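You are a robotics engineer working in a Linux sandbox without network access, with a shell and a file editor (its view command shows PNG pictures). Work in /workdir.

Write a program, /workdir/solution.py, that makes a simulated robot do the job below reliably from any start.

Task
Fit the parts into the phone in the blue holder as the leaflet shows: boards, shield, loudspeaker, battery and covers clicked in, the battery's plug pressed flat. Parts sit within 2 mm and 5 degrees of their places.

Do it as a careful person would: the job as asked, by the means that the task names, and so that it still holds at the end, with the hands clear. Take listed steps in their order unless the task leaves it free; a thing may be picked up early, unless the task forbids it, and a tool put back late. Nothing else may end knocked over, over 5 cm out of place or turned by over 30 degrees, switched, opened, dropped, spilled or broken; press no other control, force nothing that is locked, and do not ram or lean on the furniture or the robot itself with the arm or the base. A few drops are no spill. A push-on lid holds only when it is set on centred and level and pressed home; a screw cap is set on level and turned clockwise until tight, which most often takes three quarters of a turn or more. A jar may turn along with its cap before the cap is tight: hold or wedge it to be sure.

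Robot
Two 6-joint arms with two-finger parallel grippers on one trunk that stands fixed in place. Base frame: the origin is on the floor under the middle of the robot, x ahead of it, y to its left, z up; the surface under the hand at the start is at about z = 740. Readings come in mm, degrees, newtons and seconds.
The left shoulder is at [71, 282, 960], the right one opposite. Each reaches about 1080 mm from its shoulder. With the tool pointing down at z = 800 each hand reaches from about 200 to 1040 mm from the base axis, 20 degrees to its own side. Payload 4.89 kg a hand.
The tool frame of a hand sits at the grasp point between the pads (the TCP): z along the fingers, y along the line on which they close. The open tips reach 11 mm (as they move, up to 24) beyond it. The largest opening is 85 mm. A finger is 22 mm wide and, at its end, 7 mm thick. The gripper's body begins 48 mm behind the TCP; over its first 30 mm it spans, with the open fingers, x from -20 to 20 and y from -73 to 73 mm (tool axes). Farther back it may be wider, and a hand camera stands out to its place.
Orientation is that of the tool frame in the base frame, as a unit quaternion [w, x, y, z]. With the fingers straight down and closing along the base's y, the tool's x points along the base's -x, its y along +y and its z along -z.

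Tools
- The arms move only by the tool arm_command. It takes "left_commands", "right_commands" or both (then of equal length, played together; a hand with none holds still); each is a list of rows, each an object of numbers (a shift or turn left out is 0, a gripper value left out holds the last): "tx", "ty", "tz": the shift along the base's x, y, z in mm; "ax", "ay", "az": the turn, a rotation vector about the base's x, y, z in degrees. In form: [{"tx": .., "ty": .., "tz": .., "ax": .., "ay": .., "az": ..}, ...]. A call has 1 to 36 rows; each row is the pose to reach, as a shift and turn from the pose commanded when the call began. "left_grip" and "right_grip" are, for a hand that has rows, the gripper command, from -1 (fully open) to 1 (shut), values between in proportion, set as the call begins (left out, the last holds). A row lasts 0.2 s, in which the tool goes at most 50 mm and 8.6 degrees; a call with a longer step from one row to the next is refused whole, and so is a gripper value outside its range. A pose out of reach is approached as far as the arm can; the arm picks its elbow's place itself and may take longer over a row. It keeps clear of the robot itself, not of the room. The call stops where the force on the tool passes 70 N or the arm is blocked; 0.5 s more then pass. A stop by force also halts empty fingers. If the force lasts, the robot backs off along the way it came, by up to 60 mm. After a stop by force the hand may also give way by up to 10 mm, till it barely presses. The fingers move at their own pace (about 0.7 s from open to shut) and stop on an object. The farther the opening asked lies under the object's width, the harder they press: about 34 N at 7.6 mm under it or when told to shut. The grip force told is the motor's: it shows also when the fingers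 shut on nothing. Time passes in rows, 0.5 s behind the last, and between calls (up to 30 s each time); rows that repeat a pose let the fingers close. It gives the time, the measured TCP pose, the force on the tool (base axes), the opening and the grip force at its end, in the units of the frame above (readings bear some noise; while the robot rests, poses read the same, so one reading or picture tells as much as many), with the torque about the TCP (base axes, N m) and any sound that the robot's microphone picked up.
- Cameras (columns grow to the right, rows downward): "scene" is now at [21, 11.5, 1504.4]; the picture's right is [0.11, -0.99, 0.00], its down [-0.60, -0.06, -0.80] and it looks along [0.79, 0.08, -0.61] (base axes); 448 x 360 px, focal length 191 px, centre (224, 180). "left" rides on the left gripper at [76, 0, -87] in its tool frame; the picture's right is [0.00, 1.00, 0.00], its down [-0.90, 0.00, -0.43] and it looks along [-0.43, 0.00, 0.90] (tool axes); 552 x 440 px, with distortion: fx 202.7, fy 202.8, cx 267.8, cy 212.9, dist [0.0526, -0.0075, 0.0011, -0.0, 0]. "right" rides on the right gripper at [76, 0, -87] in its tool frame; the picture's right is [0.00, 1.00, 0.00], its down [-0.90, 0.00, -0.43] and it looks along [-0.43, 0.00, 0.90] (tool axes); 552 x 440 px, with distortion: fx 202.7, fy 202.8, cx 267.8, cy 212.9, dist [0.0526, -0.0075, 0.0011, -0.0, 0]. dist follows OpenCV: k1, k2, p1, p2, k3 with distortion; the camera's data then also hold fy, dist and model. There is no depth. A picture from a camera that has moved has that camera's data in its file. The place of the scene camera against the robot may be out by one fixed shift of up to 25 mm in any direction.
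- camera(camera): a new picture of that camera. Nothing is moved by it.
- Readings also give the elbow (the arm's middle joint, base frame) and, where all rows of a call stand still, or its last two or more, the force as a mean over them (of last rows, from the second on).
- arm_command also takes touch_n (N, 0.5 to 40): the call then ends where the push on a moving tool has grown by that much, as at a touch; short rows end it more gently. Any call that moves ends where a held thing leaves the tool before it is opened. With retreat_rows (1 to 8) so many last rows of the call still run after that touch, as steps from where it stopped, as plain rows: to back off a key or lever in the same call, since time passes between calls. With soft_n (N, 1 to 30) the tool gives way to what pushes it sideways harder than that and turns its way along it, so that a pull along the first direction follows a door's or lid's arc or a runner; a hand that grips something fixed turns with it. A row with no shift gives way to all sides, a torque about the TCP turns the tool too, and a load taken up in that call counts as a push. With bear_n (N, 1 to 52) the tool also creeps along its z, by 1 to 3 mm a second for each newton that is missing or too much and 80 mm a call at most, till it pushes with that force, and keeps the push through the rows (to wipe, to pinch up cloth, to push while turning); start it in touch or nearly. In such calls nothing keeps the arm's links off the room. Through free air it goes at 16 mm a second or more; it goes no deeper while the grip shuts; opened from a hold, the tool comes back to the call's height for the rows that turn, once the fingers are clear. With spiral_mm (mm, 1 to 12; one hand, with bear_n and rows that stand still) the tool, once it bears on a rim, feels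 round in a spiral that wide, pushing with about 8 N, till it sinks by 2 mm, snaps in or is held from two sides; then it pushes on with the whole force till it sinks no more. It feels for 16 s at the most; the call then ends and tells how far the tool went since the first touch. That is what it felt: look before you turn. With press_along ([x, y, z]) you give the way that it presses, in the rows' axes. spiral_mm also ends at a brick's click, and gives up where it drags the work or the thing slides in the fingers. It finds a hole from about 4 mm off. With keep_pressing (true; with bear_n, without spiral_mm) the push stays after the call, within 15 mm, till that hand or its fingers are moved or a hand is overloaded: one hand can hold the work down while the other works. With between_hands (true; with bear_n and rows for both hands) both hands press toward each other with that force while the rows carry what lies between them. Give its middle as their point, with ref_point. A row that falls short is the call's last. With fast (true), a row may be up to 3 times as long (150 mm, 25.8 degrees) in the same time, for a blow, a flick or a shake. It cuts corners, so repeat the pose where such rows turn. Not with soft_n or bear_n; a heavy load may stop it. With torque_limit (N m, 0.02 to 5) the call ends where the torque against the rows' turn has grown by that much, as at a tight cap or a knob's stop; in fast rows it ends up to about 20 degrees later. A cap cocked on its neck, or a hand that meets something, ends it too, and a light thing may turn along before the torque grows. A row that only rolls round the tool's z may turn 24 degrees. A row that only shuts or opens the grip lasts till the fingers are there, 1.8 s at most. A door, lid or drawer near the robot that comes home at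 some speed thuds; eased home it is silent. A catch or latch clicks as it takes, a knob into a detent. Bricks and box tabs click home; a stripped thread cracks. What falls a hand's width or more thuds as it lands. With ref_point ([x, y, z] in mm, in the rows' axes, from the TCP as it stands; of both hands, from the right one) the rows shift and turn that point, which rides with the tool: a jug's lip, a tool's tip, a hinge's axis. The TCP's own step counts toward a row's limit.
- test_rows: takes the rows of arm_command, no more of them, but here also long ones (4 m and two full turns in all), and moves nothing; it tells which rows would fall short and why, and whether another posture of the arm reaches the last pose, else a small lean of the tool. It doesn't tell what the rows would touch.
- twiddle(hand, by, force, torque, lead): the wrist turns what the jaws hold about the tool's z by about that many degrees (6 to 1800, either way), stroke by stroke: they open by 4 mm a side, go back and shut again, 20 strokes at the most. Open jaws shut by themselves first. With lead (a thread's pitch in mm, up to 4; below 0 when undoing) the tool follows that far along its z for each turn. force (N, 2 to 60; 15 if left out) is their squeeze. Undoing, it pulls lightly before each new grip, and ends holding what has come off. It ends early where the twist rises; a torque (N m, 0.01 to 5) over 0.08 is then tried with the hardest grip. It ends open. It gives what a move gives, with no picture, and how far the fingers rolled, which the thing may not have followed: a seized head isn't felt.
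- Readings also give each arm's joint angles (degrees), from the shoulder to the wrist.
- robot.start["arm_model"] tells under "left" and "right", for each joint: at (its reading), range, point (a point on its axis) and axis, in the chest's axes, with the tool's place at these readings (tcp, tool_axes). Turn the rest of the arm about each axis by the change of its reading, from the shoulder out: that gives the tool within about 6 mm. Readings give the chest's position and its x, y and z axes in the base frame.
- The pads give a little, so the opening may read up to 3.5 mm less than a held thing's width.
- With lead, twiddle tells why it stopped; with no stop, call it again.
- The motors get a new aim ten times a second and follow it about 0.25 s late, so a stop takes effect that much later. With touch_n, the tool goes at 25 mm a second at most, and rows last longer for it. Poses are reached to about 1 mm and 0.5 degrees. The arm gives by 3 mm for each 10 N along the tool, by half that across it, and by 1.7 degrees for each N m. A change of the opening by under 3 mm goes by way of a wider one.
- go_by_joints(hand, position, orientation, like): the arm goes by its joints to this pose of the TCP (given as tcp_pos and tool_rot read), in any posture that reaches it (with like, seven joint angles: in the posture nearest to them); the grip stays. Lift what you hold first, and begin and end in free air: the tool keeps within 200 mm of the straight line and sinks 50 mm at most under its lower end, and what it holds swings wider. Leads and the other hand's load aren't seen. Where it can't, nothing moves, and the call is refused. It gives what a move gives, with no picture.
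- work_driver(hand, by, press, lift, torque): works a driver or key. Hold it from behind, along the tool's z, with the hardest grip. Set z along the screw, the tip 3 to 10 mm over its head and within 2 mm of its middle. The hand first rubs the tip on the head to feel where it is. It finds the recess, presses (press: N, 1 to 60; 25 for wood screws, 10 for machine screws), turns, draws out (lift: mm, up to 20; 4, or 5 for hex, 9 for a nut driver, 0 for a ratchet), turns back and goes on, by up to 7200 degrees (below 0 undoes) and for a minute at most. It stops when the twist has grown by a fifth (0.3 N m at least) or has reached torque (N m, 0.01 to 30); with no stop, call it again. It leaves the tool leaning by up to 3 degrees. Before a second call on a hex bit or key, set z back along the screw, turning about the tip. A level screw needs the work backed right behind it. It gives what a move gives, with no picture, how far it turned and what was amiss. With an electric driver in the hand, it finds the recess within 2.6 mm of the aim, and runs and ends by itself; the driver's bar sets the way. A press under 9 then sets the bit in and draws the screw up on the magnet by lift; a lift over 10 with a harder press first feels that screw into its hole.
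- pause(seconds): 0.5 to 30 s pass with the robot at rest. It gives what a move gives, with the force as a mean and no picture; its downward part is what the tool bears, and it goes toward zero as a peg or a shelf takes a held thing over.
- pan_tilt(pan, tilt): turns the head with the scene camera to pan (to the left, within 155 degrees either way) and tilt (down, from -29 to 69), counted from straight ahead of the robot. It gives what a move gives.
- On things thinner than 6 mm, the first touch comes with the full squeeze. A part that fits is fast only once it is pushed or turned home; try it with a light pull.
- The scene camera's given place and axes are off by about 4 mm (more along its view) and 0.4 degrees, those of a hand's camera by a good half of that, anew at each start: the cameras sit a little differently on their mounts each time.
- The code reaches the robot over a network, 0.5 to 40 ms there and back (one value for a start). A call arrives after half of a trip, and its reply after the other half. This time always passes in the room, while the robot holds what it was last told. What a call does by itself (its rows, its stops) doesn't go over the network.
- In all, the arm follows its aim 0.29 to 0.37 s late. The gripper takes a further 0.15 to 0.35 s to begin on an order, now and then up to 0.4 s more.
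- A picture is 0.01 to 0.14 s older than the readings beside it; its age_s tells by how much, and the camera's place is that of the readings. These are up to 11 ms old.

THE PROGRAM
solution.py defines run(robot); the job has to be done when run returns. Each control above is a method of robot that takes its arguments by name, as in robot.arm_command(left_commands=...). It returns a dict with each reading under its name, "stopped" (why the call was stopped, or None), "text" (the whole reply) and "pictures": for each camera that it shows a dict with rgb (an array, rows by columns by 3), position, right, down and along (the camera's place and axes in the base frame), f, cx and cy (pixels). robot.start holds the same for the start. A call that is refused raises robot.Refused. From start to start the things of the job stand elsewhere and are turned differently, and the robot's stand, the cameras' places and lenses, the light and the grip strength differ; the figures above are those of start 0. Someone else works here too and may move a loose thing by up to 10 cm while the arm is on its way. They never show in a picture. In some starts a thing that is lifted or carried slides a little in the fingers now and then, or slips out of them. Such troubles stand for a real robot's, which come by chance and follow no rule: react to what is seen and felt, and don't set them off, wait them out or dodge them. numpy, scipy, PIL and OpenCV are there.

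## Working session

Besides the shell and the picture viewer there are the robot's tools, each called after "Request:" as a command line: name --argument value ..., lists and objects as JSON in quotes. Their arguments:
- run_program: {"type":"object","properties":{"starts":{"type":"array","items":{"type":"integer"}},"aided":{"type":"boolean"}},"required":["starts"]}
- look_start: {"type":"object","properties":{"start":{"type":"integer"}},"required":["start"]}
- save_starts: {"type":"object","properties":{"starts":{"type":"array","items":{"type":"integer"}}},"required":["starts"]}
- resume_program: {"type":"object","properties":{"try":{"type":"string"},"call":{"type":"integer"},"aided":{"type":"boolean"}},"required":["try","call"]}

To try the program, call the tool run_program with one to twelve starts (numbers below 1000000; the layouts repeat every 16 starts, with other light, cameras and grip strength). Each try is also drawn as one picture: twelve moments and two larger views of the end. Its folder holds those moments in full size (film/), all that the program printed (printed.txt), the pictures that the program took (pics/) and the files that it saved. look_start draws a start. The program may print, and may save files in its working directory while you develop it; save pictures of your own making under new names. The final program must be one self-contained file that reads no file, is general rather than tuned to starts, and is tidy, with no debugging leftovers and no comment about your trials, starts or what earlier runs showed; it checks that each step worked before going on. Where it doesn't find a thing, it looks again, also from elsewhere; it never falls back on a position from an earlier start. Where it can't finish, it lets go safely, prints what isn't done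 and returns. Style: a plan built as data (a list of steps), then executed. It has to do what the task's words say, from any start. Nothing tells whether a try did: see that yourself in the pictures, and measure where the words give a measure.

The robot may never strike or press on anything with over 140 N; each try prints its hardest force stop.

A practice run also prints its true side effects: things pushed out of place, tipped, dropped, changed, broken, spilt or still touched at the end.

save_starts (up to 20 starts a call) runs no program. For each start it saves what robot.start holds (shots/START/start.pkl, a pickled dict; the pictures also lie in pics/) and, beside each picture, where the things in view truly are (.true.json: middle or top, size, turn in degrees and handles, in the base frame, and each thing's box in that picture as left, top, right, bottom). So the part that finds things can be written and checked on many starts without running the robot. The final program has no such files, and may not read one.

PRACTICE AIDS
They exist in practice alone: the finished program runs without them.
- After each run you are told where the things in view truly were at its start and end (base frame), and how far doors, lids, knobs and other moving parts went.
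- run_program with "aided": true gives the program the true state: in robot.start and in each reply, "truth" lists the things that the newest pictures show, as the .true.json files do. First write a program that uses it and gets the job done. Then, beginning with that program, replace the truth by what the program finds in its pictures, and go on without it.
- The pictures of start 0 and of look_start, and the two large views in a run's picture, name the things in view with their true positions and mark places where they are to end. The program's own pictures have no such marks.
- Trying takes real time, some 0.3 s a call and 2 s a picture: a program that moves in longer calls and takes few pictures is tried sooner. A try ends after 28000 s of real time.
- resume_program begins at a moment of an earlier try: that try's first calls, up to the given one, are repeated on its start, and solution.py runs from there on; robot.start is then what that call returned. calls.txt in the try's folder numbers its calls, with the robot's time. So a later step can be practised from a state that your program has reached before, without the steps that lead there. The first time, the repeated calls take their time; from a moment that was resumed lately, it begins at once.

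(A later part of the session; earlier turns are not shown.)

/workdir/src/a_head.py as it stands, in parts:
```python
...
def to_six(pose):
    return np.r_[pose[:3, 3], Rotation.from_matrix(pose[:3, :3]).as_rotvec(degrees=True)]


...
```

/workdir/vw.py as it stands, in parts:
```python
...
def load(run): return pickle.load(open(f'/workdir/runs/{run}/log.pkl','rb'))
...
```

```bash
cd /workdir && cat src/c_vision.py src/e_arm.py src/z_debug.py
```

```text
# ---------------------------------------------------------------- fitting outlines to pictures

CELL = 10               # pictures are compared in square cells of this many pixels
GRAIN = 6.0             # the variance of a pixel that no model explains
FLAT = (0, 1, 5)        # the freedoms of a thing that lies at a known height


@lru_cache(maxsize=None)
def pixel_rays(rows, columns, lens, distortion):
    fx, fy, cx, cy = lens
    pixels = np.stack(np.meshgrid(np.arange(columns), np.arange(rows)), -1).astype(float)
    plain = cv2.undistortPointsIter(
        pixels.reshape(-1, 1, 2), np.array([[fx, 0, cx], [0, fy, cy], [0, 0, 1]]),
        np.array(distortion), None, None, (3, 30, 1e-6)).reshape(rows, columns, 2)
    return np.dstack([plain, np.ones((rows, columns))]).astype(np.float32)


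def cells_of(image):
    """Cuts an image into two staggered grids of cells: cells x pixels x channels."""
    windows = np.lib.stride_tricks.sliding_window_view(image, (CELL, CELL), (0, 1))
    return np.concatenate([windows[first::CELL, first::CELL].reshape(-1, image.shape[2], CELL ** 2)
                           for first in (0, CELL // 2)]).transpose(0, 2, 1)


class View:
    """A hand camera's picture, with the pose of the tool that took it."""

    def __init__(self, picture, tool, opening, mount, blur):
        self.rgb = np.asarray(picture["rgb"], np.float32)
        self.lens = (picture["f"], picture.get("fy", picture["f"]), picture["cx"], picture["cy"])
        self.distortion = tuple(picture.get("dist", np.zeros(5)))
        self.tool, self.mount, self.blur = tool, mount, blur
        self.clear = self.past_gripper(opening)
        self.scales = {}

    @property
    def camera(self):
        return self.tool @ self.mount

    def pixels(self, points):
        """Where points, given in the camera's axes, show in the picture."""
        depth = np.maximum(points[..., 2], 1e-3)
        x, y = points[..., 0] / depth, points[..., 1] / depth
        (fx, fy, cx, cy), (k1, k2, p1, p2, k3) = self.lens, self.distortion
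        x, y = np.clip(x, -20, 20), np.clip(y, -20, 20)
        r = np.minimum(x * x + y * y, 4)
        bulge = 1 + r * (k1 + r * (k2 + r * k3))
        return np.stack([fx * (x * bulge + 2 * p1 * x * y + p2 * (r + 2 * x * x)) + cx,
                         fy * (y * bulge + p1 * (r + 2 * y * y) + 2 * p2 * x * y) + cy], -1)

    def past_gripper(self, opening):
        """Marks the pixels that the gripper does not hide."""
        y, z = opening / 2, tip_length(opening)
        finger = ((y - 0.3, z + 0.5), (y + 8, z + 0.5), (y - 0.3, z - 40), (y + 20, z - 40))
        links = ((y - 1, z - 38), (y + 26, z - 36), (0.3 * y + 8, -58), (85, -58),
                 (0.5 * y + 48, z - 40 - 0.3 * (WIDEST - opening)))
        palm = ((0, -47), (60, -47), (0, -80), (60, -80))
        clear = np.ones(self.rgb.shape[:2], np.uint8)
        for half, section in ((PAD + 0.5, finger), (14, links), (20, palm)):
            for side in (-1, 1):
                corners = [(a, side * b, c) for a in (-half, half) for b, c in section]
                shown = self.pixels(carry(inv(self.mount), corners)).round().astype(np.int32)
                cv2.fillConvexPoly(clear, cv2.convexHull(shown), 0)
        return clear

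    def cells(self, scale):
        """Colours, rays and clear pixels of the cells of the picture shrunk by a factor."""
        if scale not in self.scales:
            def shrunk(image):
                return cv2.resize(image, None, fx=1 / scale, fy=1 / scale, interpolation=cv2.INTER_AREA)
            rgb = self.rgb if scale == 1 else cv2.GaussianBlur(self.rgb, (0, 0), 0.8 * scale)
            clear = cells_of(shrunk(self.clear.astype(np.float32))[..., None] > 0.99)
            keep = clear.mean((1, 2)) > 0.3
            rays = cells_of(shrunk(pixel_rays(*self.clear.shape, self.lens, self.distortion)))[keep]
            self.scales[scale] = (cells_of(shrunk(rgb))[keep], rays, rays.mean(1),
                                  clear[keep].astype(np.float32))
        return self.scales[scale]

    def sample(self, points):
        """The colours at a grid of points of the room, and which of them are in sight."""
        where = self.pixels(carry(inv(self.camera), points)).astype(np.float32)
        return (cv2.remap(self.rgb, where, None, cv2.INTER_LINEAR),
                cv2.remap(self.clear, where, None, cv2.INTER_NEAREST) > 0)


@lru_cache(maxsize=None)
def outline(block):
    """The corners of a block's plan, anticlockwise."""
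    per_corner = 1 if block.radius < 0.1 else 2 if block.radius < 1.6 else 4
    angles = (np.arange(4 * per_corner) + 0.5) * np.pi / 2 / per_corner
    ways = np.c_[np.cos(angles), np.sin(angles)]
    core = np.array([block.length, block.width]) / 2 - block.radius
    return (block.x, block.y) + np.sign(ways) * core + ways * block.radius / np.cos(np.pi / 4 / per_corner)


def regions(blocks, eye):
    """The convex regions that blocks make for an eye, each as its edges in space."""
    def edges(corners):
        return np.stack([corners, np.roll(corners, -1, 0)], 1)

    found = []
    for block in blocks:
        face, base = (np.insert(outline(block), 2, z, 1) for z in (block.face, block.base))
        if block.face < block.base:
            found += [edges(base), np.r_[edges(base), edges(face)]]
            continue
        found.append(edges(face))
        if block.face > block.base:
            raised = eye + (base - eye) * (eye[2] - block.face) / (eye[2] - block.base)
            hull = cv2.convexHull(np.r_[face, raised][:, :2].astype(np.float32), returnPoints=False)
            found.append(edges(np.r_[face, base][hull[:, 0]]))
    return found


def compare(view, blocks, seen_at, motions, scale=1):
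    """Compares blocks, at a pose in the camera's axes, with a picture.

    Every region takes its best colour anew in each cell, so light and shade do not matter,
    and cells that the blocks do not explain count for little. Returns the normal equations
    for the motions (each a function from a small amount to a pose) with the picture's blur
    as the last unknown, and how well the outlines match.
    """
    colours, rays, middles, clear = view.cells(scale)
    blur = view.blur if scale == 1 else np.hypot(view.blur / scale, 0.85)
    shapes = regions(blocks, inv(seen_at)[:3, 3])
    edges = np.vstack(shapes)

    def lines_at(pose):
        ends = carry(pose, edges)
        normal = np.cross(ends[:, 1], ends[:, 0])
        return normal / (norm(normal[:, :2], axis=1, keepdims=True) + 1e-12) * view.lens[0] / scale / blur

    lines = lines_at(seen_at)
    rates = np.zeros(lines.shape + (len(motions) + 1,), np.float32)
    for i, motion in enumerate(motions):
        rates[..., i] = (lines_at(motion(0.01)) - lines) / 0.01
    rates[..., -1] = -lines / blur
    lines, unknowns = lines.astype(np.float32), rates.shape[2]

    crossings, count, first = [], np.zeros(len(colours), int), 0
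    for shape in shapes:
        own = lines[first:first + len(shape)]
        crossed = np.nonzero(np.abs((middles @ own.T).min(1)) < 0.55 * CELL / blur + 1)[0]
        depth = rays[crossed] @ own.T
        crossings.append((crossed, count[crossed], depth.min(2), depth.argmin(2) + first))
        count[crossed] += 1
        first += len(shape)
    cell, slot, depth, edge = (np.concatenate(column) for column in zip(*crossings))
    if not len(cell):
        return np.zeros((unknowns, unknowns)), np.zeros(unknowns), 0.0

    used, row = np.unique(cell, return_inverse=True)
    slots, mask = count.max() + 1, clear[used]
    cover = np.zeros((len(used), CELL ** 2, slots), np.float32)
    cover[row, :, slot] = ndtr(depth) - 0.5
    cover[..., -1] = 1
    cover *= mask
    seen, area = colours[used] * mask, mask.sum((1, 2))
    across = cover.transpose(0, 2, 1)
    solver = inv(across @ cover + np.diag([0.15] * (slots - 1) + [1e-6]).astype(np.float32)) @ across
    paint = solver @ seen
    miss = seen - cover @ paint
    left = (miss ** 2).sum((1, 2)) / area / 3 + GRAIN
    whole = (((seen - seen.sum(1, keepdims=True) / area[:, None, None]) * mask) ** 2).sum((1, 2)) / area / 3 + GRAIN

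    slope = np.zeros((len(used), CELL ** 2, unknowns, slots), np.float32)
    slope[row, :, :, slot] = (np.einsum("cpi,cpin->cpn", rays[cell], rates[edge])
                              * np.exp(-depth ** 2 / 2)[..., None] * clear[cell] / np.sqrt(2 * np.pi))
    change = (slope.reshape(len(used), -1, slots) @ paint).reshape(len(used), CELL ** 2, -1)
    change -= cover @ (solver @ change)
    weight = left[:, None, None] ** -0.5
    change = (change * weight).reshape(-1, unknowns, 3).transpose(0, 2, 1).reshape(-1, unknowns).astype(float)
    return change.T @ change, change.T @ (miss * weight).ravel(), float(np.log(whole / left).mean())


def fit(views, blocks, pose, free=FLAT, scales=(2, 1)):
    """Moves a pose along its free axes till the blocks match the pictures; also tells how well."""
    axes = np.eye(6)[list(free)]
    for scale in scales:
        for _ in range(12):
            terms = []
            for view in views:
                seen_at = inv(view.camera) @ pose
                terms.append(compare(view, blocks, seen_at,
                                     [lambda by, a=a: seen_at @ from_six(a * by) for a in axes], scale))
            normal, pull, match = (sum(column) for column in zip(*terms))
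            step = 1.3 * np.linalg.solve(normal[:-1, :-1] + np.eye(len(axes)), pull[:-1])
            pose = pose @ from_six(step @ axes)
            if norm(step) < 0.02 * scale:
                break
    return pose, match / len(views)


def fit_mount(views, blocks, pose, free, scales):
    """Fits a thing's pose, and with it the camera's mount and blur, which it sets in the views."""
    axes, mount, blur = np.eye(6)[list(free)], views[0].mount, views[0].blur
    stiffness = np.r_[np.zeros(len(axes)), 30, 30, 30, 1500, 1500, 1500, 0]
    for scale in scales:
        for _ in range(8):
            terms = []
            for view in views:
                seen_at = inv(view.camera) @ pose
                motions = [lambda by, a=a: seen_at @ from_six(a * by) for a in axes]
                motions += [lambda by, a=a: from_six(-a * by) @ seen_at for a in np.eye(6)]
                terms.append(compare(view, blocks, seen_at, motions, scale))
            normal, pull, match = (sum(column) for column in zip(*terms))
            off = np.r_[np.zeros(len(axes)), to_six(inv(MOUNT) @ mount), 0]
            held = stiffness / scale ** 3
            step = 1.2 * np.linalg.solve(normal + np.diag(held + 1), pull - held * off)
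            pose = pose @ from_six(step[:len(axes)] @ axes)
            mount = mount @ from_six(step[len(axes):-1])
            if scale == 1:
                blur = float(np.clip(blur + 0.7 * step[-1], 0.5, 2.5))
            for view in views:
                view.mount, view.blur = mount, blur
            if norm(step[:-1]) < 0.04 * scale:
                break
    return pose, match / len(views)


# ---------------------------------------------------------------- the hands

ARM_SPAN = 803.0        # shoulder to wrist, with the elbow still a little bent
ROW_KEYS = ("tx", "ty", "tz", "ax", "ay", "az")


class Trouble(Exception):
    """A step did not work out."""


def pointing(lean=0.0):
    """The tool's turn with the fingers down, closing along y and leaning out along x."""
    return turn(y=180 - lean)


def by_corner(lean, opening):
    """The TCP as seen from the middle between the lowest corners of the two pads."""
    return pointing(lean) @ shift(-PAD, 0, -tip_length(opening))


class Hand:
    def __init__(self, robot, side):
        self.robot, self.side, self.reply = robot, side, robot.start
        self.outward = 1 if side == "left" else -1
        self.root = np.add(robot.start["chest position"], robot.start["arm_model"][side]["point"][0])
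        self.aim = self.pose
        self.mount, self.blur = MOUNT, 1.0
        self.camera_offsets = []

    def reading(self, name):
        return np.array(self.reply[f"{self.side}_{name}"], float)

    @property
    def pose(self):
        w, x, y, z = self.reading("tool_rot")
        return frame(self.reading("tcp_pos"), Rotation.from_quat((x, y, z, w)).as_matrix())

    @property
    def opening(self):
        return float(self.reading("grip_width"))

    def stretch(self, pose):
        """The distance from shoulder to wrist that a pose of the tool asks for."""
        wrist = pose[:3, 3] - 242 * pose[:3, 2] - self.root
        swing = np.arctan2(wrist[1], wrist[0]) + self.outward * np.arcsin(min(1, 134 / norm(wrist[:2])))
        hinge = np.array([-np.sin(swing), np.cos(swing), 0])
        link = np.cross(pose[:3, 2], hinge)
        wrist -= 100 * link / norm(link)
        return norm(wrist - hinge * (wrist @ hinge))

    def reaches(self, *poses):
        return all(self.stretch(pose) < ARM_SPAN for pose in poses)

    def play(self, poses, opening=None, **options):
        """Runs through poses, one a row. Tells whether it got to the end of them."""
        if opening is not None:
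            options[f"{self.side}_grip"] = float(np.clip(1 - 2 * opening / WIDEST, -1, 1))
        for first in range(0, len(poses), 36):
            batch = poses[first:first + 36]
            rows = [dict(zip(ROW_KEYS, map(float, gap(self.aim, pose)))) for pose in batch]
            self.reply = self.robot.arm_command(**{f"{self.side}_commands": rows}, **options)
            if self.reply["stopped"] or "out of reach" in self.reply["text"]:
                self.aim = self.pose
                return False
            self.aim = batch[-1]
        return True

    def line(self, start, end, step):
        way = gap(start, end)
        rows = int(max(1, np.ceil(norm(way[:3]) / step), np.ceil(norm(way[3:]) / 8)))
        return [moved(start, way * (i + 1) / rows) for i in range(rows)]

    def move(self, *stops, step=35.0, rest=0, **options):
        """Goes through poses in straight lines, then rests for some rows."""
        poses = []
        for start, end in zip((self.aim,) + stops, stops):
            poses += self.line(start, end, step)
        return self.play(poses + [stops[-1]] * rest, **options)

    def set_opening(self, opening, rest=4):
        self.play([self.aim] * rest, opening)

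    def settle(self, target, tolerance=(0.15, 0.15, 0.25), tries=8):
        """Brings the tool exactly to a pose. The joints stick at small steps, so each try is a hop."""
        for _ in range(tries):
            miss = gap(self.pose, target)
            if np.all(np.abs(miss[:3]) <= tolerance) and norm(miss[3:]) < 0.3:
                return True
            aim = moved(self.aim, miss)
            self.play([moved(aim, np.array([0, 3 * self.outward, 3, 0, 0, 0]))] * 2 + [aim] * 3)
        return False

    def look(self):
        """Takes a picture. The tool's pose is the mean of its reading and of the camera's."""
        picture = self.robot.camera(camera=self.side)["pictures"][self.side]
        axes = Rotation.from_matrix(np.c_[picture["right"], picture["down"], picture["along"]])
        apart = gap(self.pose, frame(picture["position"], axes.as_matrix()) @ inv(MOUNT))
        self.camera_offsets.append(apart[:3].copy())
        apart[:3] -= np.median(self.camera_offsets, 0)
        return View(picture, moved(self.pose, apart / 2), self.opening, self.mount, self.blur)


import pickle, time, traceback
np.set_printoptions(precision=2, suppress=True, linewidth=200)
LOG = []; TRUTH = {}; CALLS = []
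class Spy:
    def __init__(s, r):
        s.r = r; s.start = r.start; s.Refused = r.Refused; s.n = 0; s.note(r.start)
    def note(s, rep):
        for t in rep.get('truth') or []: TRUTH[t['name']] = t
    def __getattr__(s, name):
        def call(**k):
            rep = getattr(s.r, name)(**k); s.n += 1; s.note(rep)
            ex = [l for l in rep['text'].split('\n') if not l.startswith(('clock', 'left_', 'right_', 'chest', 'head', 'left joints', 'right joints', 'truth', 'taken')) and 'changed by as much' not in l and 'stops so far' not in l]
            if ex: print('   #', s.n, ex)
            CALLS.append((s.n, name, k, {a: b for a, b in rep.items() if a not in ('pictures', 'truth')}))
            return rep
        return call
_look = Hand.look
def look(s):
    v = _look(s)
    LOG.append(dict(n=s.robot.n, side=s.side, png=cv2.imencode('.png', v.rgb.astype(np.uint8))[1], lens=v.lens, dist=v.distortion, tool=v.tool, opening=s.opening, mount=v.mount, blur=v.blur,
                    by=[f.name for f in traceback.extract_stack()[-4:-1]], truth=dict(TRUTH), notes={}))
    v.notes = LOG[-1]['notes']
    return v
Hand.look = look
def show(h, tag=''):
    print(f'[{h.robot.n}]', tag, 't', h.reply['clock'], 'p', h.pose[:3, 3], 'e', gap(h.aim, h.pose), 'F', h.reading('wrist_force'), 'w', h.opening, h.reading('gripper_force'))
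_run = run
def run(robot):
    t = time.time()
    try: _run(Spy(robot))
    except Exception: print(traceback.format_exc())
    pickle.dump(LOG, open('log.pkl', 'wb')); pickle.dump(CALLS, open('calls.pkl', 'wb'))
    print('real', round(time.time() - t), 'cpu', round(time.process_time()))
    print('\n' * 2000)
```

```bash
cd /workdir && cat x_common.py e7.py && cat vw.py
```

```text
rng = np.random.default_rng()
def calib_poses(hand, phone):
    centre = carry(phone, (-25 * hand.outward, 0, 42))
    heading = np.degrees(np.arctan2(*(centre - hand.root)[1::-1])) * 0.5
    poses = []
    for spin, extra, up in ((0, 0, 40), (-75, 0, 0), (-25, 22, 5), (25, 0, 0), (75, 0, 0)):
        for back in range(0, 200, 5):
            lean = extra + min(back, 40) * 0.3
            pose = shift(*centre) @ turn(z=heading) @ shift(30 - back, 0, up) @ pointing(lean) @ turn(z=spin)
            if hand.reaches(pose): break
        poses.append(pose)
    return poses

def calibrate(hand, phone):
    views = []
    for pose in calib_poses(hand, phone):
        hand.move(pose, rest=3, opening=85); views.append(hand.look())
    phone, m = fit_mount(views, HOLDER + BAY_MARKS, phone, FLAT, (4, 2))
    phone, m = fit_mount(views, EMPTY_PHONE, phone, FLAT, (1,))
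    hand.mount, hand.blur, hand.phone = views[0].mount, views[0].blur, phone
    print('calib', hand.side, to_six(phone), m, to_six(inv(MOUNT) @ views[0].mount), views[0].blur, 'call', hand.robot.n)
    return phone

def up(pose, z): return moved(pose, np.array([0, 0, z, 0, 0, 0.]))
def park(hand): hand.move(up(hand.aim, 90), shift(600, 380 * hand.outward, 980) @ pointing())

def settle(hand, target, tol=(0.3, 0.3, 0.6), tries=15):
    bias = np.zeros(6)
    for i in range(tries):
        miss = gap(hand.pose, target)
        if np.all(np.abs(miss[:3]) <= np.add(tol, 0.02 * i)): break
        bias[:3] += 0.15 * miss[:3]
        aim = moved(target, bias)
        hand.play([moved(aim, np.array([1.5, 1.5, 2, 0, 0, 0])), aim, aim])
    return i, miss[:3]

def truth_pose(part):
    t = TRUTH[part.name]
    return shift(t['centre'][0], t['centre'][1], 752 if t['foot_top_z'][0] > 749 else t['foot_top_z'][0] - part.body.base) @ turn(z=t['yaw'])

def tr(part):
    t = TRUTH[part.name]; p = TRUTH['empty phone frame']['centre']
    return f"truth dx {-(t['centre'][1]-p[1]) - part.place[0]:.2f} dy {t['centre'][0]-p[0] - part.place[1]:.2f} yaw {t['yaw']+90} tilt {t['tilt']} z {t['foot_top_z']}"

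GRIP = {'front camera': .3, 'earpiece': .3, 'wide camera': 1, 'main camera': 1.2, 'vibration motor': .5, 'loudspeaker box': 1.5, 'yellow-edged phone battery': 1,
        'main board': -0.4, 'charging board': -0.4, 'copper shield can': -1.5, 'main board cover': -2, 'white antenna cover': -2}
def grip_of(part, lean):
    g = GRIP[part.name]; h = part.body.face - g; t = np.tan(np.radians(lean))
    y = -min(PAD, h * (1 / max(t, 1e-6) - t) / 3)
    if part is BATTERY: y = -20
    return shift(0, y, g) @ turn(z=90) @ by_corner(lean, part.body.length)

def choose(hands, part, pose):
    spins = [0] if part.period else sorted(range(-60, 61, 10), key=abs)
    if not part.period: pose = frame(pose[:3, 3], hands[0].phone[:3, :3])
    for lean in range(0, 46, 2):
        for hand in hands:
            grip = grip_of(part, lean)
            a = [s for s in spins if hand.reaches(pose @ turn(z=s) @ grip, up(pose @ turn(z=s) @ grip, 25))]
            goal = hand.phone @ shift(*part.place)
            b = [s for s in spins if hand.reaches(goal @ turn(z=s) @ grip, up(goal @ turn(z=s) @ grip, 25))]
            if a and b: return hand, lean, pose @ turn(z=a[0]), b[0]

def free_of(part): return FLAT if part.period else (0, 1)

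def pick(hand, part, pose, lean):
    w = part.body.length
    grip = grip_of(part, lean)
    hand.move(up(hand.aim, 20), up(pose @ grip, 50), up(pose @ grip, 15), opening=min(85, w + 20), rest=2)
    v = hand.look()
    now = truth_pose(part)
    if norm(gap(now, pose)[:3]) > 2: print('  MOVED', to_six(pose), to_six(now)); return None
    pose, m = fit([v], part.blocks, pose, free_of(part), (1,))
    print('==', part.name, hand.side, 'lean', lean, 'found', to_six(pose), m)
    hand.move(up(pose @ grip, 6), opening=min(85, w + 12), rest=2)
    if part is BATTERY:
        for i in range(10):
            print('  settle', settle(hand, up(pose @ grip, 4.5), (1, 0.3, 1)))
            ok = hand.move(pose @ grip, step=0.8, touch_n=2); show(hand, 'down')
            if ok and abs(gap(hand.pose, pose @ grip)[2]) < 1.2: break
            hand.move(up(hand.pose, 3))
            pose, m = fit([hand.look()], part.blocks, pose, free_of(part), (1,))
    else:
        hand.move(pose @ grip, step=3, rest=1)
        print('  settle', settle(hand, pose @ grip, (1, 0.7, 0.35)))
    pose, m = fit([hand.look()], part.blocks, pose, free_of(part), (1,))
    before = inv(hand.pose) @ pose
    sq = rng.choice([1.8, 2.5, 3.2]) if w < 12 else 8 if part is BATTERY else 4
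    hand.set_opening(w - sq); show(hand, f'closed {sq}')
    hand.move(up(hand.aim, 15), step=8, rest=1)
    v = hand.look()
    held, m2 = fit([v], part.blocks, v.tool @ before, free_of(part), (1,))
    held = inv(v.tool) @ held
    print('  before', to_six(grip @ before), round(m, 2), 'held', to_six(grip @ held), round(m2, 2), TRUTH[part.name]['foot_top_z'], TRUTH[part.name]['tilt'], hand.opening, hand.reading('gripper_force'))
    if hand.reading('gripper_force') < 1.5: print('  MISSED'); return None
    return held

def place(hand, part, held, lean, spin, err):
    w = part.body.length; phone = hand.phone
    tip = 7.5 if part in (MAIN_BOARD, SHIELD) else 9.1
    def goal_of(held):
        goal = shift(*part.place) @ shift(*err) @ turn(z=spin) @ inv(held)
        goal[2, 3] = tip + by_corner(lean, w)[2, 3]
        return goal
    goal = goal_of(held)
    hand.move(up(phone @ goal, 12), up(phone @ goal, 2), rest=2)
    v = hand.look()
    local, m = fit([v], EMPTY_PHONE, phone, scales=(1,))
    now, m2 = fit([v], part.blocks, v.tool @ held, free_of(part), (1,)); now = inv(v.tool) @ now
    print('  phone', gap(phone, local), round(m, 2), 'slid', to_six(inv(held) @ now), round(m2, 2), tr(part))
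    local = moved(phone, gap(phone, local) / 2)
    hand.move(local @ goal, step=2, rest=1)
    print('  settle', settle(hand, local @ goal)); show(hand, 'hover')
    v = hand.look()
    print('  RELEASE', part.name, 'kin', gap(shift(*part.place), inv(local) @ v.tool @ held), tr(part))
    hand.set_opening(min(85, w + 4)); show(hand, 'open')
    hand.move(up(hand.aim, 5), step=5)
    hand.move(up(hand.aim, 5), opening=min(85, w + 40), rest=3)
    check(hand, part, local)
    return local

def check(hand, part, phone):
    v = hand.look()
    local, m = fit([v], EMPTY_PHONE, phone, scales=(1,))
    p, m = fit([v], part.blocks, local @ shift(*part.place), free_of(part), (1,))
    print('  PLACED', to_six(inv(local @ shift(*part.place)) @ p), round(m, 2), tr(part), 'call', hand.robot.n)

def poke(hand, phone, x, y, z):
    for lean in range(20, 50, 2):
        at = phone @ shift(x, y, z) @ turn(z=90) @ by_corner(lean, 0)
        if hand.reaches(at, up(at, 15)): break
    return at, lean

def press(hand, part, phone, spin=0):
    at, lean = poke(hand, phone @ shift(*part.place[:2]) @ turn(z=spin), 0, 0, 13)
    hand.move(up(at, 8), opening=0, rest=3)
    hand.move(at, step=4)
    hand.move(up(at, -10), step=0.5, touch_n=2)
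    z = lambda: 13 + gap(at, hand.pose)[2]
    exp = part.place[2] + max(b.face for b in part.blocks if abs(b.x) < b.length / 2 + 7 and abs(b.y) < b.width / 2)
    print('  TOUCH over', round(z() - exp, 2))
    top = hand.aim
    if z() - exp > 0.7:
        ring = [moved(top, np.array([r * np.cos(i * np.pi / 4), r * np.sin(i * np.pi / 4), -2.2, 0, 0, 0])) for i, r in enumerate(np.r_[np.linspace(0.5, 1.8, 16), np.linspace(1.8, 0, 4)])]
        hand.play(ring); show(hand, 'wiggle'); print('  WIGGLE over', round(z() - exp, 2))
    for d in (3, 6):
        hand.move(up(top, -d), step=1.5, rest=1); print('  PUSH', d, 'over', round(z() - exp, 2), hand.reading('wrist_force'))
    hand.move(up(at, 6), step=6)
    hand.move(up(hand.aim, 0), opening=60, rest=3); check(hand, part, phone)

def plug(hand):
    phone = hand.phone
    def at(a, extra=0): return up(poke(hand, phone, -34 - 12 * np.cos(np.radians(a)) + 3, 7.5, 7.5 + 12 * np.sin(np.radians(a)))[0], extra)
    hand.move(at(45, 15), opening=50, rest=2); hand.look()
    hand.move(at(45, 8), opening=0, rest=3)
    for a, e in ((45, 1), (30, 0), (20, 0), (10, 0), (5, 0), (0, 0), (0, -1), (0, -2), (0, -3), (0, -4), (0, -6)):
        hand.move(at(a, e), step=1.5); print('  PLUG', a, e, 'z', round(gap(at(0), hand.pose)[2] + 7.5, 2), hand.reading('wrist_force'))
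    hand.move(at(0, 12)); hand.set_opening(60); hand.look(); print(TRUTH['battery ribbon plug'])

def run(robot):
    left = Hand(robot, 'left'); right = Hand(robot, 'right')
    left.move(shift(680, 150, 980) @ pointing()); left.look(); left.move(shift(730, 50, 930) @ pointing()); left.look();  park(left)
    right.move(shift(720, -250, 930) @ pointing()); right.look()
    phone = shift(*TRUTH['empty phone frame']['centre'][:2], 750) @ turn(z=-90)
    calibrate(right, phone)
    for n in range(3):
        if all(p.name in TRUTH for p in (CHARGING_BOARD, LOUDSPEAKER, ANTENNA_COVER, BATTERY)): break
        right.move(shift(*TRUTH['battery parts board']['centre'][:2], 900 - 20 * n) @ pointing(10)); right.look()
    park(right); calibrate(left, phone); active = left
    for n in range(3):
        if all(p.name in TRUTH for p in PARTS): break
        left.move(shift(*TRUTH['small parts board']['centre'][:2], 880 - 20 * n) @ shift(0, -30) @ pointing(10)); left.look()
    for part in (FRONT_CAMERA, EARPIECE, WIDE_CAMERA, MAIN_CAMERA, MAIN_BOARD, SHIELD, MOTOR, CHARGING_BOARD, LOUDSPEAKER, ANTENNA_COVER, BATTERY, MAIN_COVER):
        for attempt in range(2):
            pose = truth_pose(part)
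            hands = [left, right] if pose[1, 3] > phone[1, 3] else [right, left]
            hand, lean, pose, spin = choose(hands, part, pose)
            if hand is not active: park(active); active = hand; hand.move(up(pose @ grip_of(part, lean), 130))
            held = pick(hand, part, pose, lean)
            if held is not None: break
        else: continue
        local = place(hand, part, held, lean, spin, rng.uniform(-.8, .8, 2))
        press(hand, part, local, spin)
        if part is BATTERY: plug(hand)
    park(active)
import pickle,sys,cv2,numpy as np
import solution as S
def load(run): return pickle.load(open(f'/workdir/runs/{run}/log.pkl','rb'))
def view(l):
    rgb=cv2.imdecode(l['png'],1); fx,fy,cx,cy=l['lens']
    return S.View(dict(rgb=rgb,f=fx,fy=fy,cx=cx,cy=cy,dist=l['dist']),l['tool'],l['opening'],l['mount'],l['blur'])
def crop(v,at=None,half=(50,40),k=4,shapes=(),text=''):
    p=v.pixels(S.carry(S.inv(v.camera),at if at is not None else S.carry(v.tool,(0,0,28))))
    x0,y0=int(p[0])-half[0],int(p[1])-half[1]
    M=np.array([[k,0,-k*x0+(k-1)/2],[0,k,-k*y0+(k-1)/2]],float)
    im=cv2.warpAffine(v.rgb.astype(np.uint8),M,(2*half[0]*k,2*half[1]*k),flags=cv2.INTER_CUBIC)[...,::-1].copy()
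    for blocks,pose,col in shapes:
        for b in blocks:
            q=v.pixels(S.carry(S.inv(v.camera)@pose,np.insert(S.outline(b),2,max(b.face,b.base),1)))
            cv2.polylines(im,[((q@M[:,:2].T+M[:,2])*16).astype(np.int32)],True,col,1,cv2.LINE_AA,4)
    cv2.putText(im,text,(3,14),0,.5,(0,255,255),1)
    return im
def sheet(ims,cols,name):
    while len(ims)%cols: ims.append(np.zeros_like(ims[0]))
    cv2.imwrite(name,np.vstack([np.hstack(ims[i:i+cols]) for i in range(0,len(ims),cols)]))
if __name__=='__main__':
    L=load(sys.argv[1]); ns=[]
    for a in sys.argv[2].split(','):
        a=a.split('-'); ns+=[l for l in L if int(a[0])<=l['n']<=int(a[-1])]
    k=int(sys.argv[3]) if len(sys.argv)>3 else 4
    if k==1: sheet([cv2.putText(view(l).rgb.astype(np.uint8)[...,::-1].copy(),str(l['n']),(3,14),0,.5,(0,255,255),1) for l in ns],min(3,len(ns)),'/workdir/pics/v.png')
    else: sheet([crop(view(l),half=(200//k,160//k),k=k,text=f"{l['n']} {l['by'][-1]}") for l in ns],min(4,len(ns)),'/workdir/pics/v.png')
```

```bash
cd /workdir && cat truth.py calls.py hist.py mos.py; ls shots/0 shots/0/pics runs runs/014_start12; cat shots/0/pics/*scene.true.json | head -c 2500
```

```text
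import json,glob
def truth(s):
    T={}
    for c in ('scene','right','left'):
        d=json.load(open(f'/workdir/shots/{s}/pics/000_{c}.true.json'))
        for t in d['things']: T.setdefault(t['name'],t)
    return T
if __name__=='__main__':
    import pickle
    for s in range(16):
        d=pickle.load(open(f'shots/{s}/start.pkl','rb'))
        print('---',s,d['left_tcp_pos'],d['right_tcp_pos'],d['chest position'],d['head pan, tilt'])
        for n,t in truth(s).items(): print('  ',n,t['centre'],t['size'],t['yaw'],t['foot_top_z'])
import pickle,sys,numpy as np
C=pickle.load(open(f'/workdir/runs/{sys.argv[1]}/calls.pkl','rb')); a,b=map(int,sys.argv[2].split('-'))
for n,name,k,r in C:
    if a<=n<=b:
        if name!='arm_command': print(n,name); continue
        s='left' if 'left_commands' in k else 'right'; rows=k[s+'_commands']
        print(n,len(rows),[round(v,1) for v in rows[-1].values()],{a:(round(85*(1-b)/2,1) if 'grip' in a else b) for a,b in k.items() if 'commands' not in a},r['clock'],r[s+'_tcp_pos'],r[s+'_wrist_force'],r[s+'_grip_width'],r[s+'_gripper_force'],(r['stopped'] or '')[:70],r.get('heard',''))
import pickle,sys
L=pickle.load(open(f'runs/{sys.argv[1]}/log.pkl','rb'))
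last={}
for l in L:
    for n,t in l['truth'].items():
        k=(t.get('centre'),t.get('yaw'),t.get('tilt'),t.get('foot_top_z'))
        if n in last and last[n]!=k and (len(sys.argv)<3 or any(a in n for a in sys.argv[2:])): print(l['n'],n,k)
        last[n]=k
import numpy as np,cv2,pickle,sys
def mosaic(ims,cols,path,labels=None):
    h=max(i.shape[0] for i in ims);w=max(i.shape[1] for i in ims)
    rows=-(-len(ims)//cols);W=np.zeros((rows*h,cols*w,3),np.uint8)
    for k,i in enumerate(ims):
        i=np.ascontiguousarray(np.clip(i,0,255).astype(np.uint8))
        if i.ndim==2:i=np.dstack([i]*3)
        if labels: cv2.putText(i,str(labels[k]),(2,12),0,0.45,(255,255,0),1)
        W[(k//cols)*h:(k//cols)*h+i.shape[0],(k%cols)*w:(k%cols)*w+i.shape[1]]=i
    cv2.imwrite(path,W[...,::-1])
def load(run): return pickle.load(open(f'/workdir/runs/{run}/log.pkl','rb'))
runs:
002_start1
003_start13
005_start13
006_start18
007_start12
008_start12
008_start13
009_start12
009_start13
010_start12
010_start13
011_start12
011_start13
012_start12
013_start12
013_start13
013_start15
013_start2
014_start12
014_start13
014_start15
014_start3
014_start4
014_start5
015_start13
015_start15
015_start28
015_start29
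015_start3
015_start31

runs/014_start12:
calls.pkl
calls.txt
film
film.png
log.pkl
pics
printed.txt
solution.py

shots/0:
pics
start.pkl

shots/0/pics:
000_left.json
000_left.png
000_left.true.json
000_right.json
000_right.png
000_right.true.json
000_scene.json
000_scene.png
000_scene.true.json
{"time_s": 0.0, "things": [{"name": "main camera", "centre": [699.0, 189.0, 755.0], "size": [14.0, 14.0, 5.0], "yaw": -93.0, "tilt": 0, "foot_top_z": [752.0, 757.0]}, {"name": "wide camera", "centre": [768.0, 240.0, 755.0], "size": [11.0, 11.0, 5.0], "yaw": -107.0, "tilt": 0, "foot_top_z": [752.0, 757.0]}, {"name": "front camera", "centre": [690.0, 131.0, 754.0], "size": [8.0, 8.0, 4.0], "yaw": -95.0, "tilt": 0, "foot_top_z": [752.0, 756.0]}, {"name": "earpiece", "centre": [709.0, 250.0, 754.0], "size": [7.0, 15.0, 4.0], "yaw": -104.0, "tilt": 0, "foot_top_z": [752.0, 756.0]}, {"name": "vibration motor", "centre": [821.0, 118.0, 754.0], "size": [10.0, 10.0, 4.0], "yaw": -99.0, "tilt": 0, "foot_top_z": [752.0, 756.0]}, {"name": "main board", "centre": [759.0, 183.0, 754.0], "size": [32.0, 47.0, 3.0], "yaw": -96.0, "tilt": 0, "foot_top_z": [752.0, 755.0], "box": [205, 199, 213, 206]}, {"name": "copper shield can", "centre": [749.0, 122.0, 752.0], "size": [20.0, 25.0, 2.0], "yaw": -103.0, "tilt": 0, "foot_top_z": [751.0, 753.0]}, {"name": "charging board", "centre": [870.0, -320.0, 754.0], "size": [22.0, 26.0, 4.0], "yaw": -98.0, "tilt": 0, "foot_top_z": [752.0, 756.0]}, {"name": "loudspeaker box", "centre": [883.0, -267.0, 754.0], "size": [22.0, 22.0, 5.0], "yaw": -109.0, "tilt": 0, "foot_top_z": [752.0, 757.0]}, {"name": "yellow-edged phone battery", "centre": [777.0, -280.0, 754.0], "size": [84.0, 58.0, 4.0], "yaw": -101.0, "tilt": 0, "foot_top_z": [752.0, 756.0], "box": [286, 201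, 303, 212]}, {"name": "main board cover", "centre": [834.0, 197.0, 752.0], "size": [44.0, 51.0, 3.0], "yaw": -102.0, "tilt": 0, "foot_top_z": [750.0, 753.0], "box": [204, 190, 214, 197]}, {"name": "steel heater tube", "centre": [745.0, 355.0, 789.0], "size": [27.0, 27.0, 86.0], "yaw": -90.0, "tilt": 0, "foot_top_z": [746.0, 832.0], "box": [174, 191, 180, 204]}, {"name": "knurled ring nut", "centre": [670.0, 365.0, 747.0], "size": [36.0, 36.0, 15.0], "yaw": -90.0, "tilt": 0, "foot_top_z": [740.0, 755.0], "box": [168, 209, 175, 216]}, {"name": "new heater", "centre": [805.0, 355.0, 782.0], "size": [18.0, 18.0, 66.0], "yaw": -90.0, "tilt": 0, "foot_top_z": [748.0, 815.0]}, {"name": "heater stand", "centre": [805.0, 355.0, 753.0], "size": [50.0, 170.0, 26.0], "yaw": -90.0, "tilt": 0, "foot_top_z": [740.0, 766.0], "box": [172, 186, 189, 207]}, {"name": "burnt heater", "centre": [865.0, 355.0, 782.0], "size": [18.0, 18.0, 66.0], "yaw": -90.0, "tilt": 0, "foot_top_z": [748.0, 815.0]}]}
```

View /workdir/start0/pics/000_scene.png

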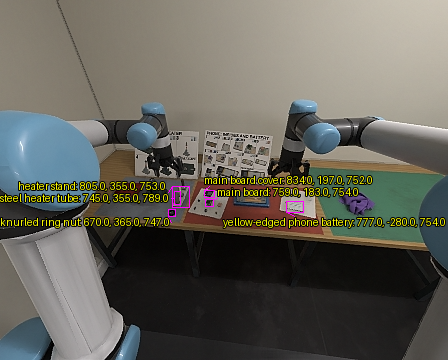

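```bash
cd /workdir && python3 vw.py 014_start12 1-32 1 && python3 -c "
from vw import *
L=load('014_start12')
for l in L[:22]: print(l['n'], l['side'], l['by'], S.to_six(l['tool']).round(), l['opening'])
"
```

```text
2 left ['<module>', 'run', 'run'] [ 680.  148.  980.   -0. -180.   -0.] 85.0
4 left ['<module>', 'run', 'run'] [ 730.   49.  930.   -0. -180.   -0.] 85.0
7 right ['<module>', 'run', 'run'] [ 720. -250.  929.   -0. -180.   -0.] 85.1
9 right ['run', 'run', 'calibrate'] [ 793.   35.  831.   25. -178.   -0.] 85.1
11 right ['run', 'run', 'calibrate'] [ 793.   34.  793. -128.  126.   -0.] 85.1
13 right ['run', 'run', 'calibrate'] [794.  34. 797. -55. 148.  -3.] 85.1
15 right ['run', 'run', 'calibrate'] [794.  33. 792.  14. 179.  -0.] 85.1
17 right ['run', 'run', 'calibrate'] [794.  34. 792.  89. 157.   0.] 85.1
20 left ['run', 'run', 'calibrate'] [793.  68. 831.  20. 179.   0.] 85.0
22 left ['run', 'run', 'calibrate'] [793.  68. 792. -92. 154.   0.] 85.0
24 left ['run', 'run', 'calibrate'] [794.  69. 797. -17. 158. -10.] 85.0
26 left ['run', 'run', 'calibrate'] [ 794.   68.  792.  -59. -170.    0.] 85.0
28 left ['run', 'run', 'calibrate'] [ 794.   68.  792. -125. -129.    0.] 85.0
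30 left ['run', 'run', 'pick'] [657. 259. 791.  22. 178.  -0.] 28.1
35 left ['run', 'run', 'pick'] [657. 259. 777.  23. 178.  -0.] 19.9
38 left ['run', 'run', 'pick'] [656. 258. 792.  23. 178.  -0.] 8.4
40 left ['run', 'run', 'place'] [790. 125. 787.  -2. 180.  -0.] 8.4
47 left ['run', 'run', 'place'] [790. 125. 783.  -2. 180.  -0.] 8.4
51 left ['run', 'place', 'check'] [790. 125. 794.  -2. 180.  -0.] 49.1
59 left ['run', 'press', 'check'] [792. 125. 795.  -0. 160.   0.] 59.6
61 left ['run', 'run', 'pick'] [694. 374. 791.  36. 176.   0.] 26.9
64 left ['run', 'run', 'pick'] [694. 373. 776.  35. 176.   0.] 18.9
```

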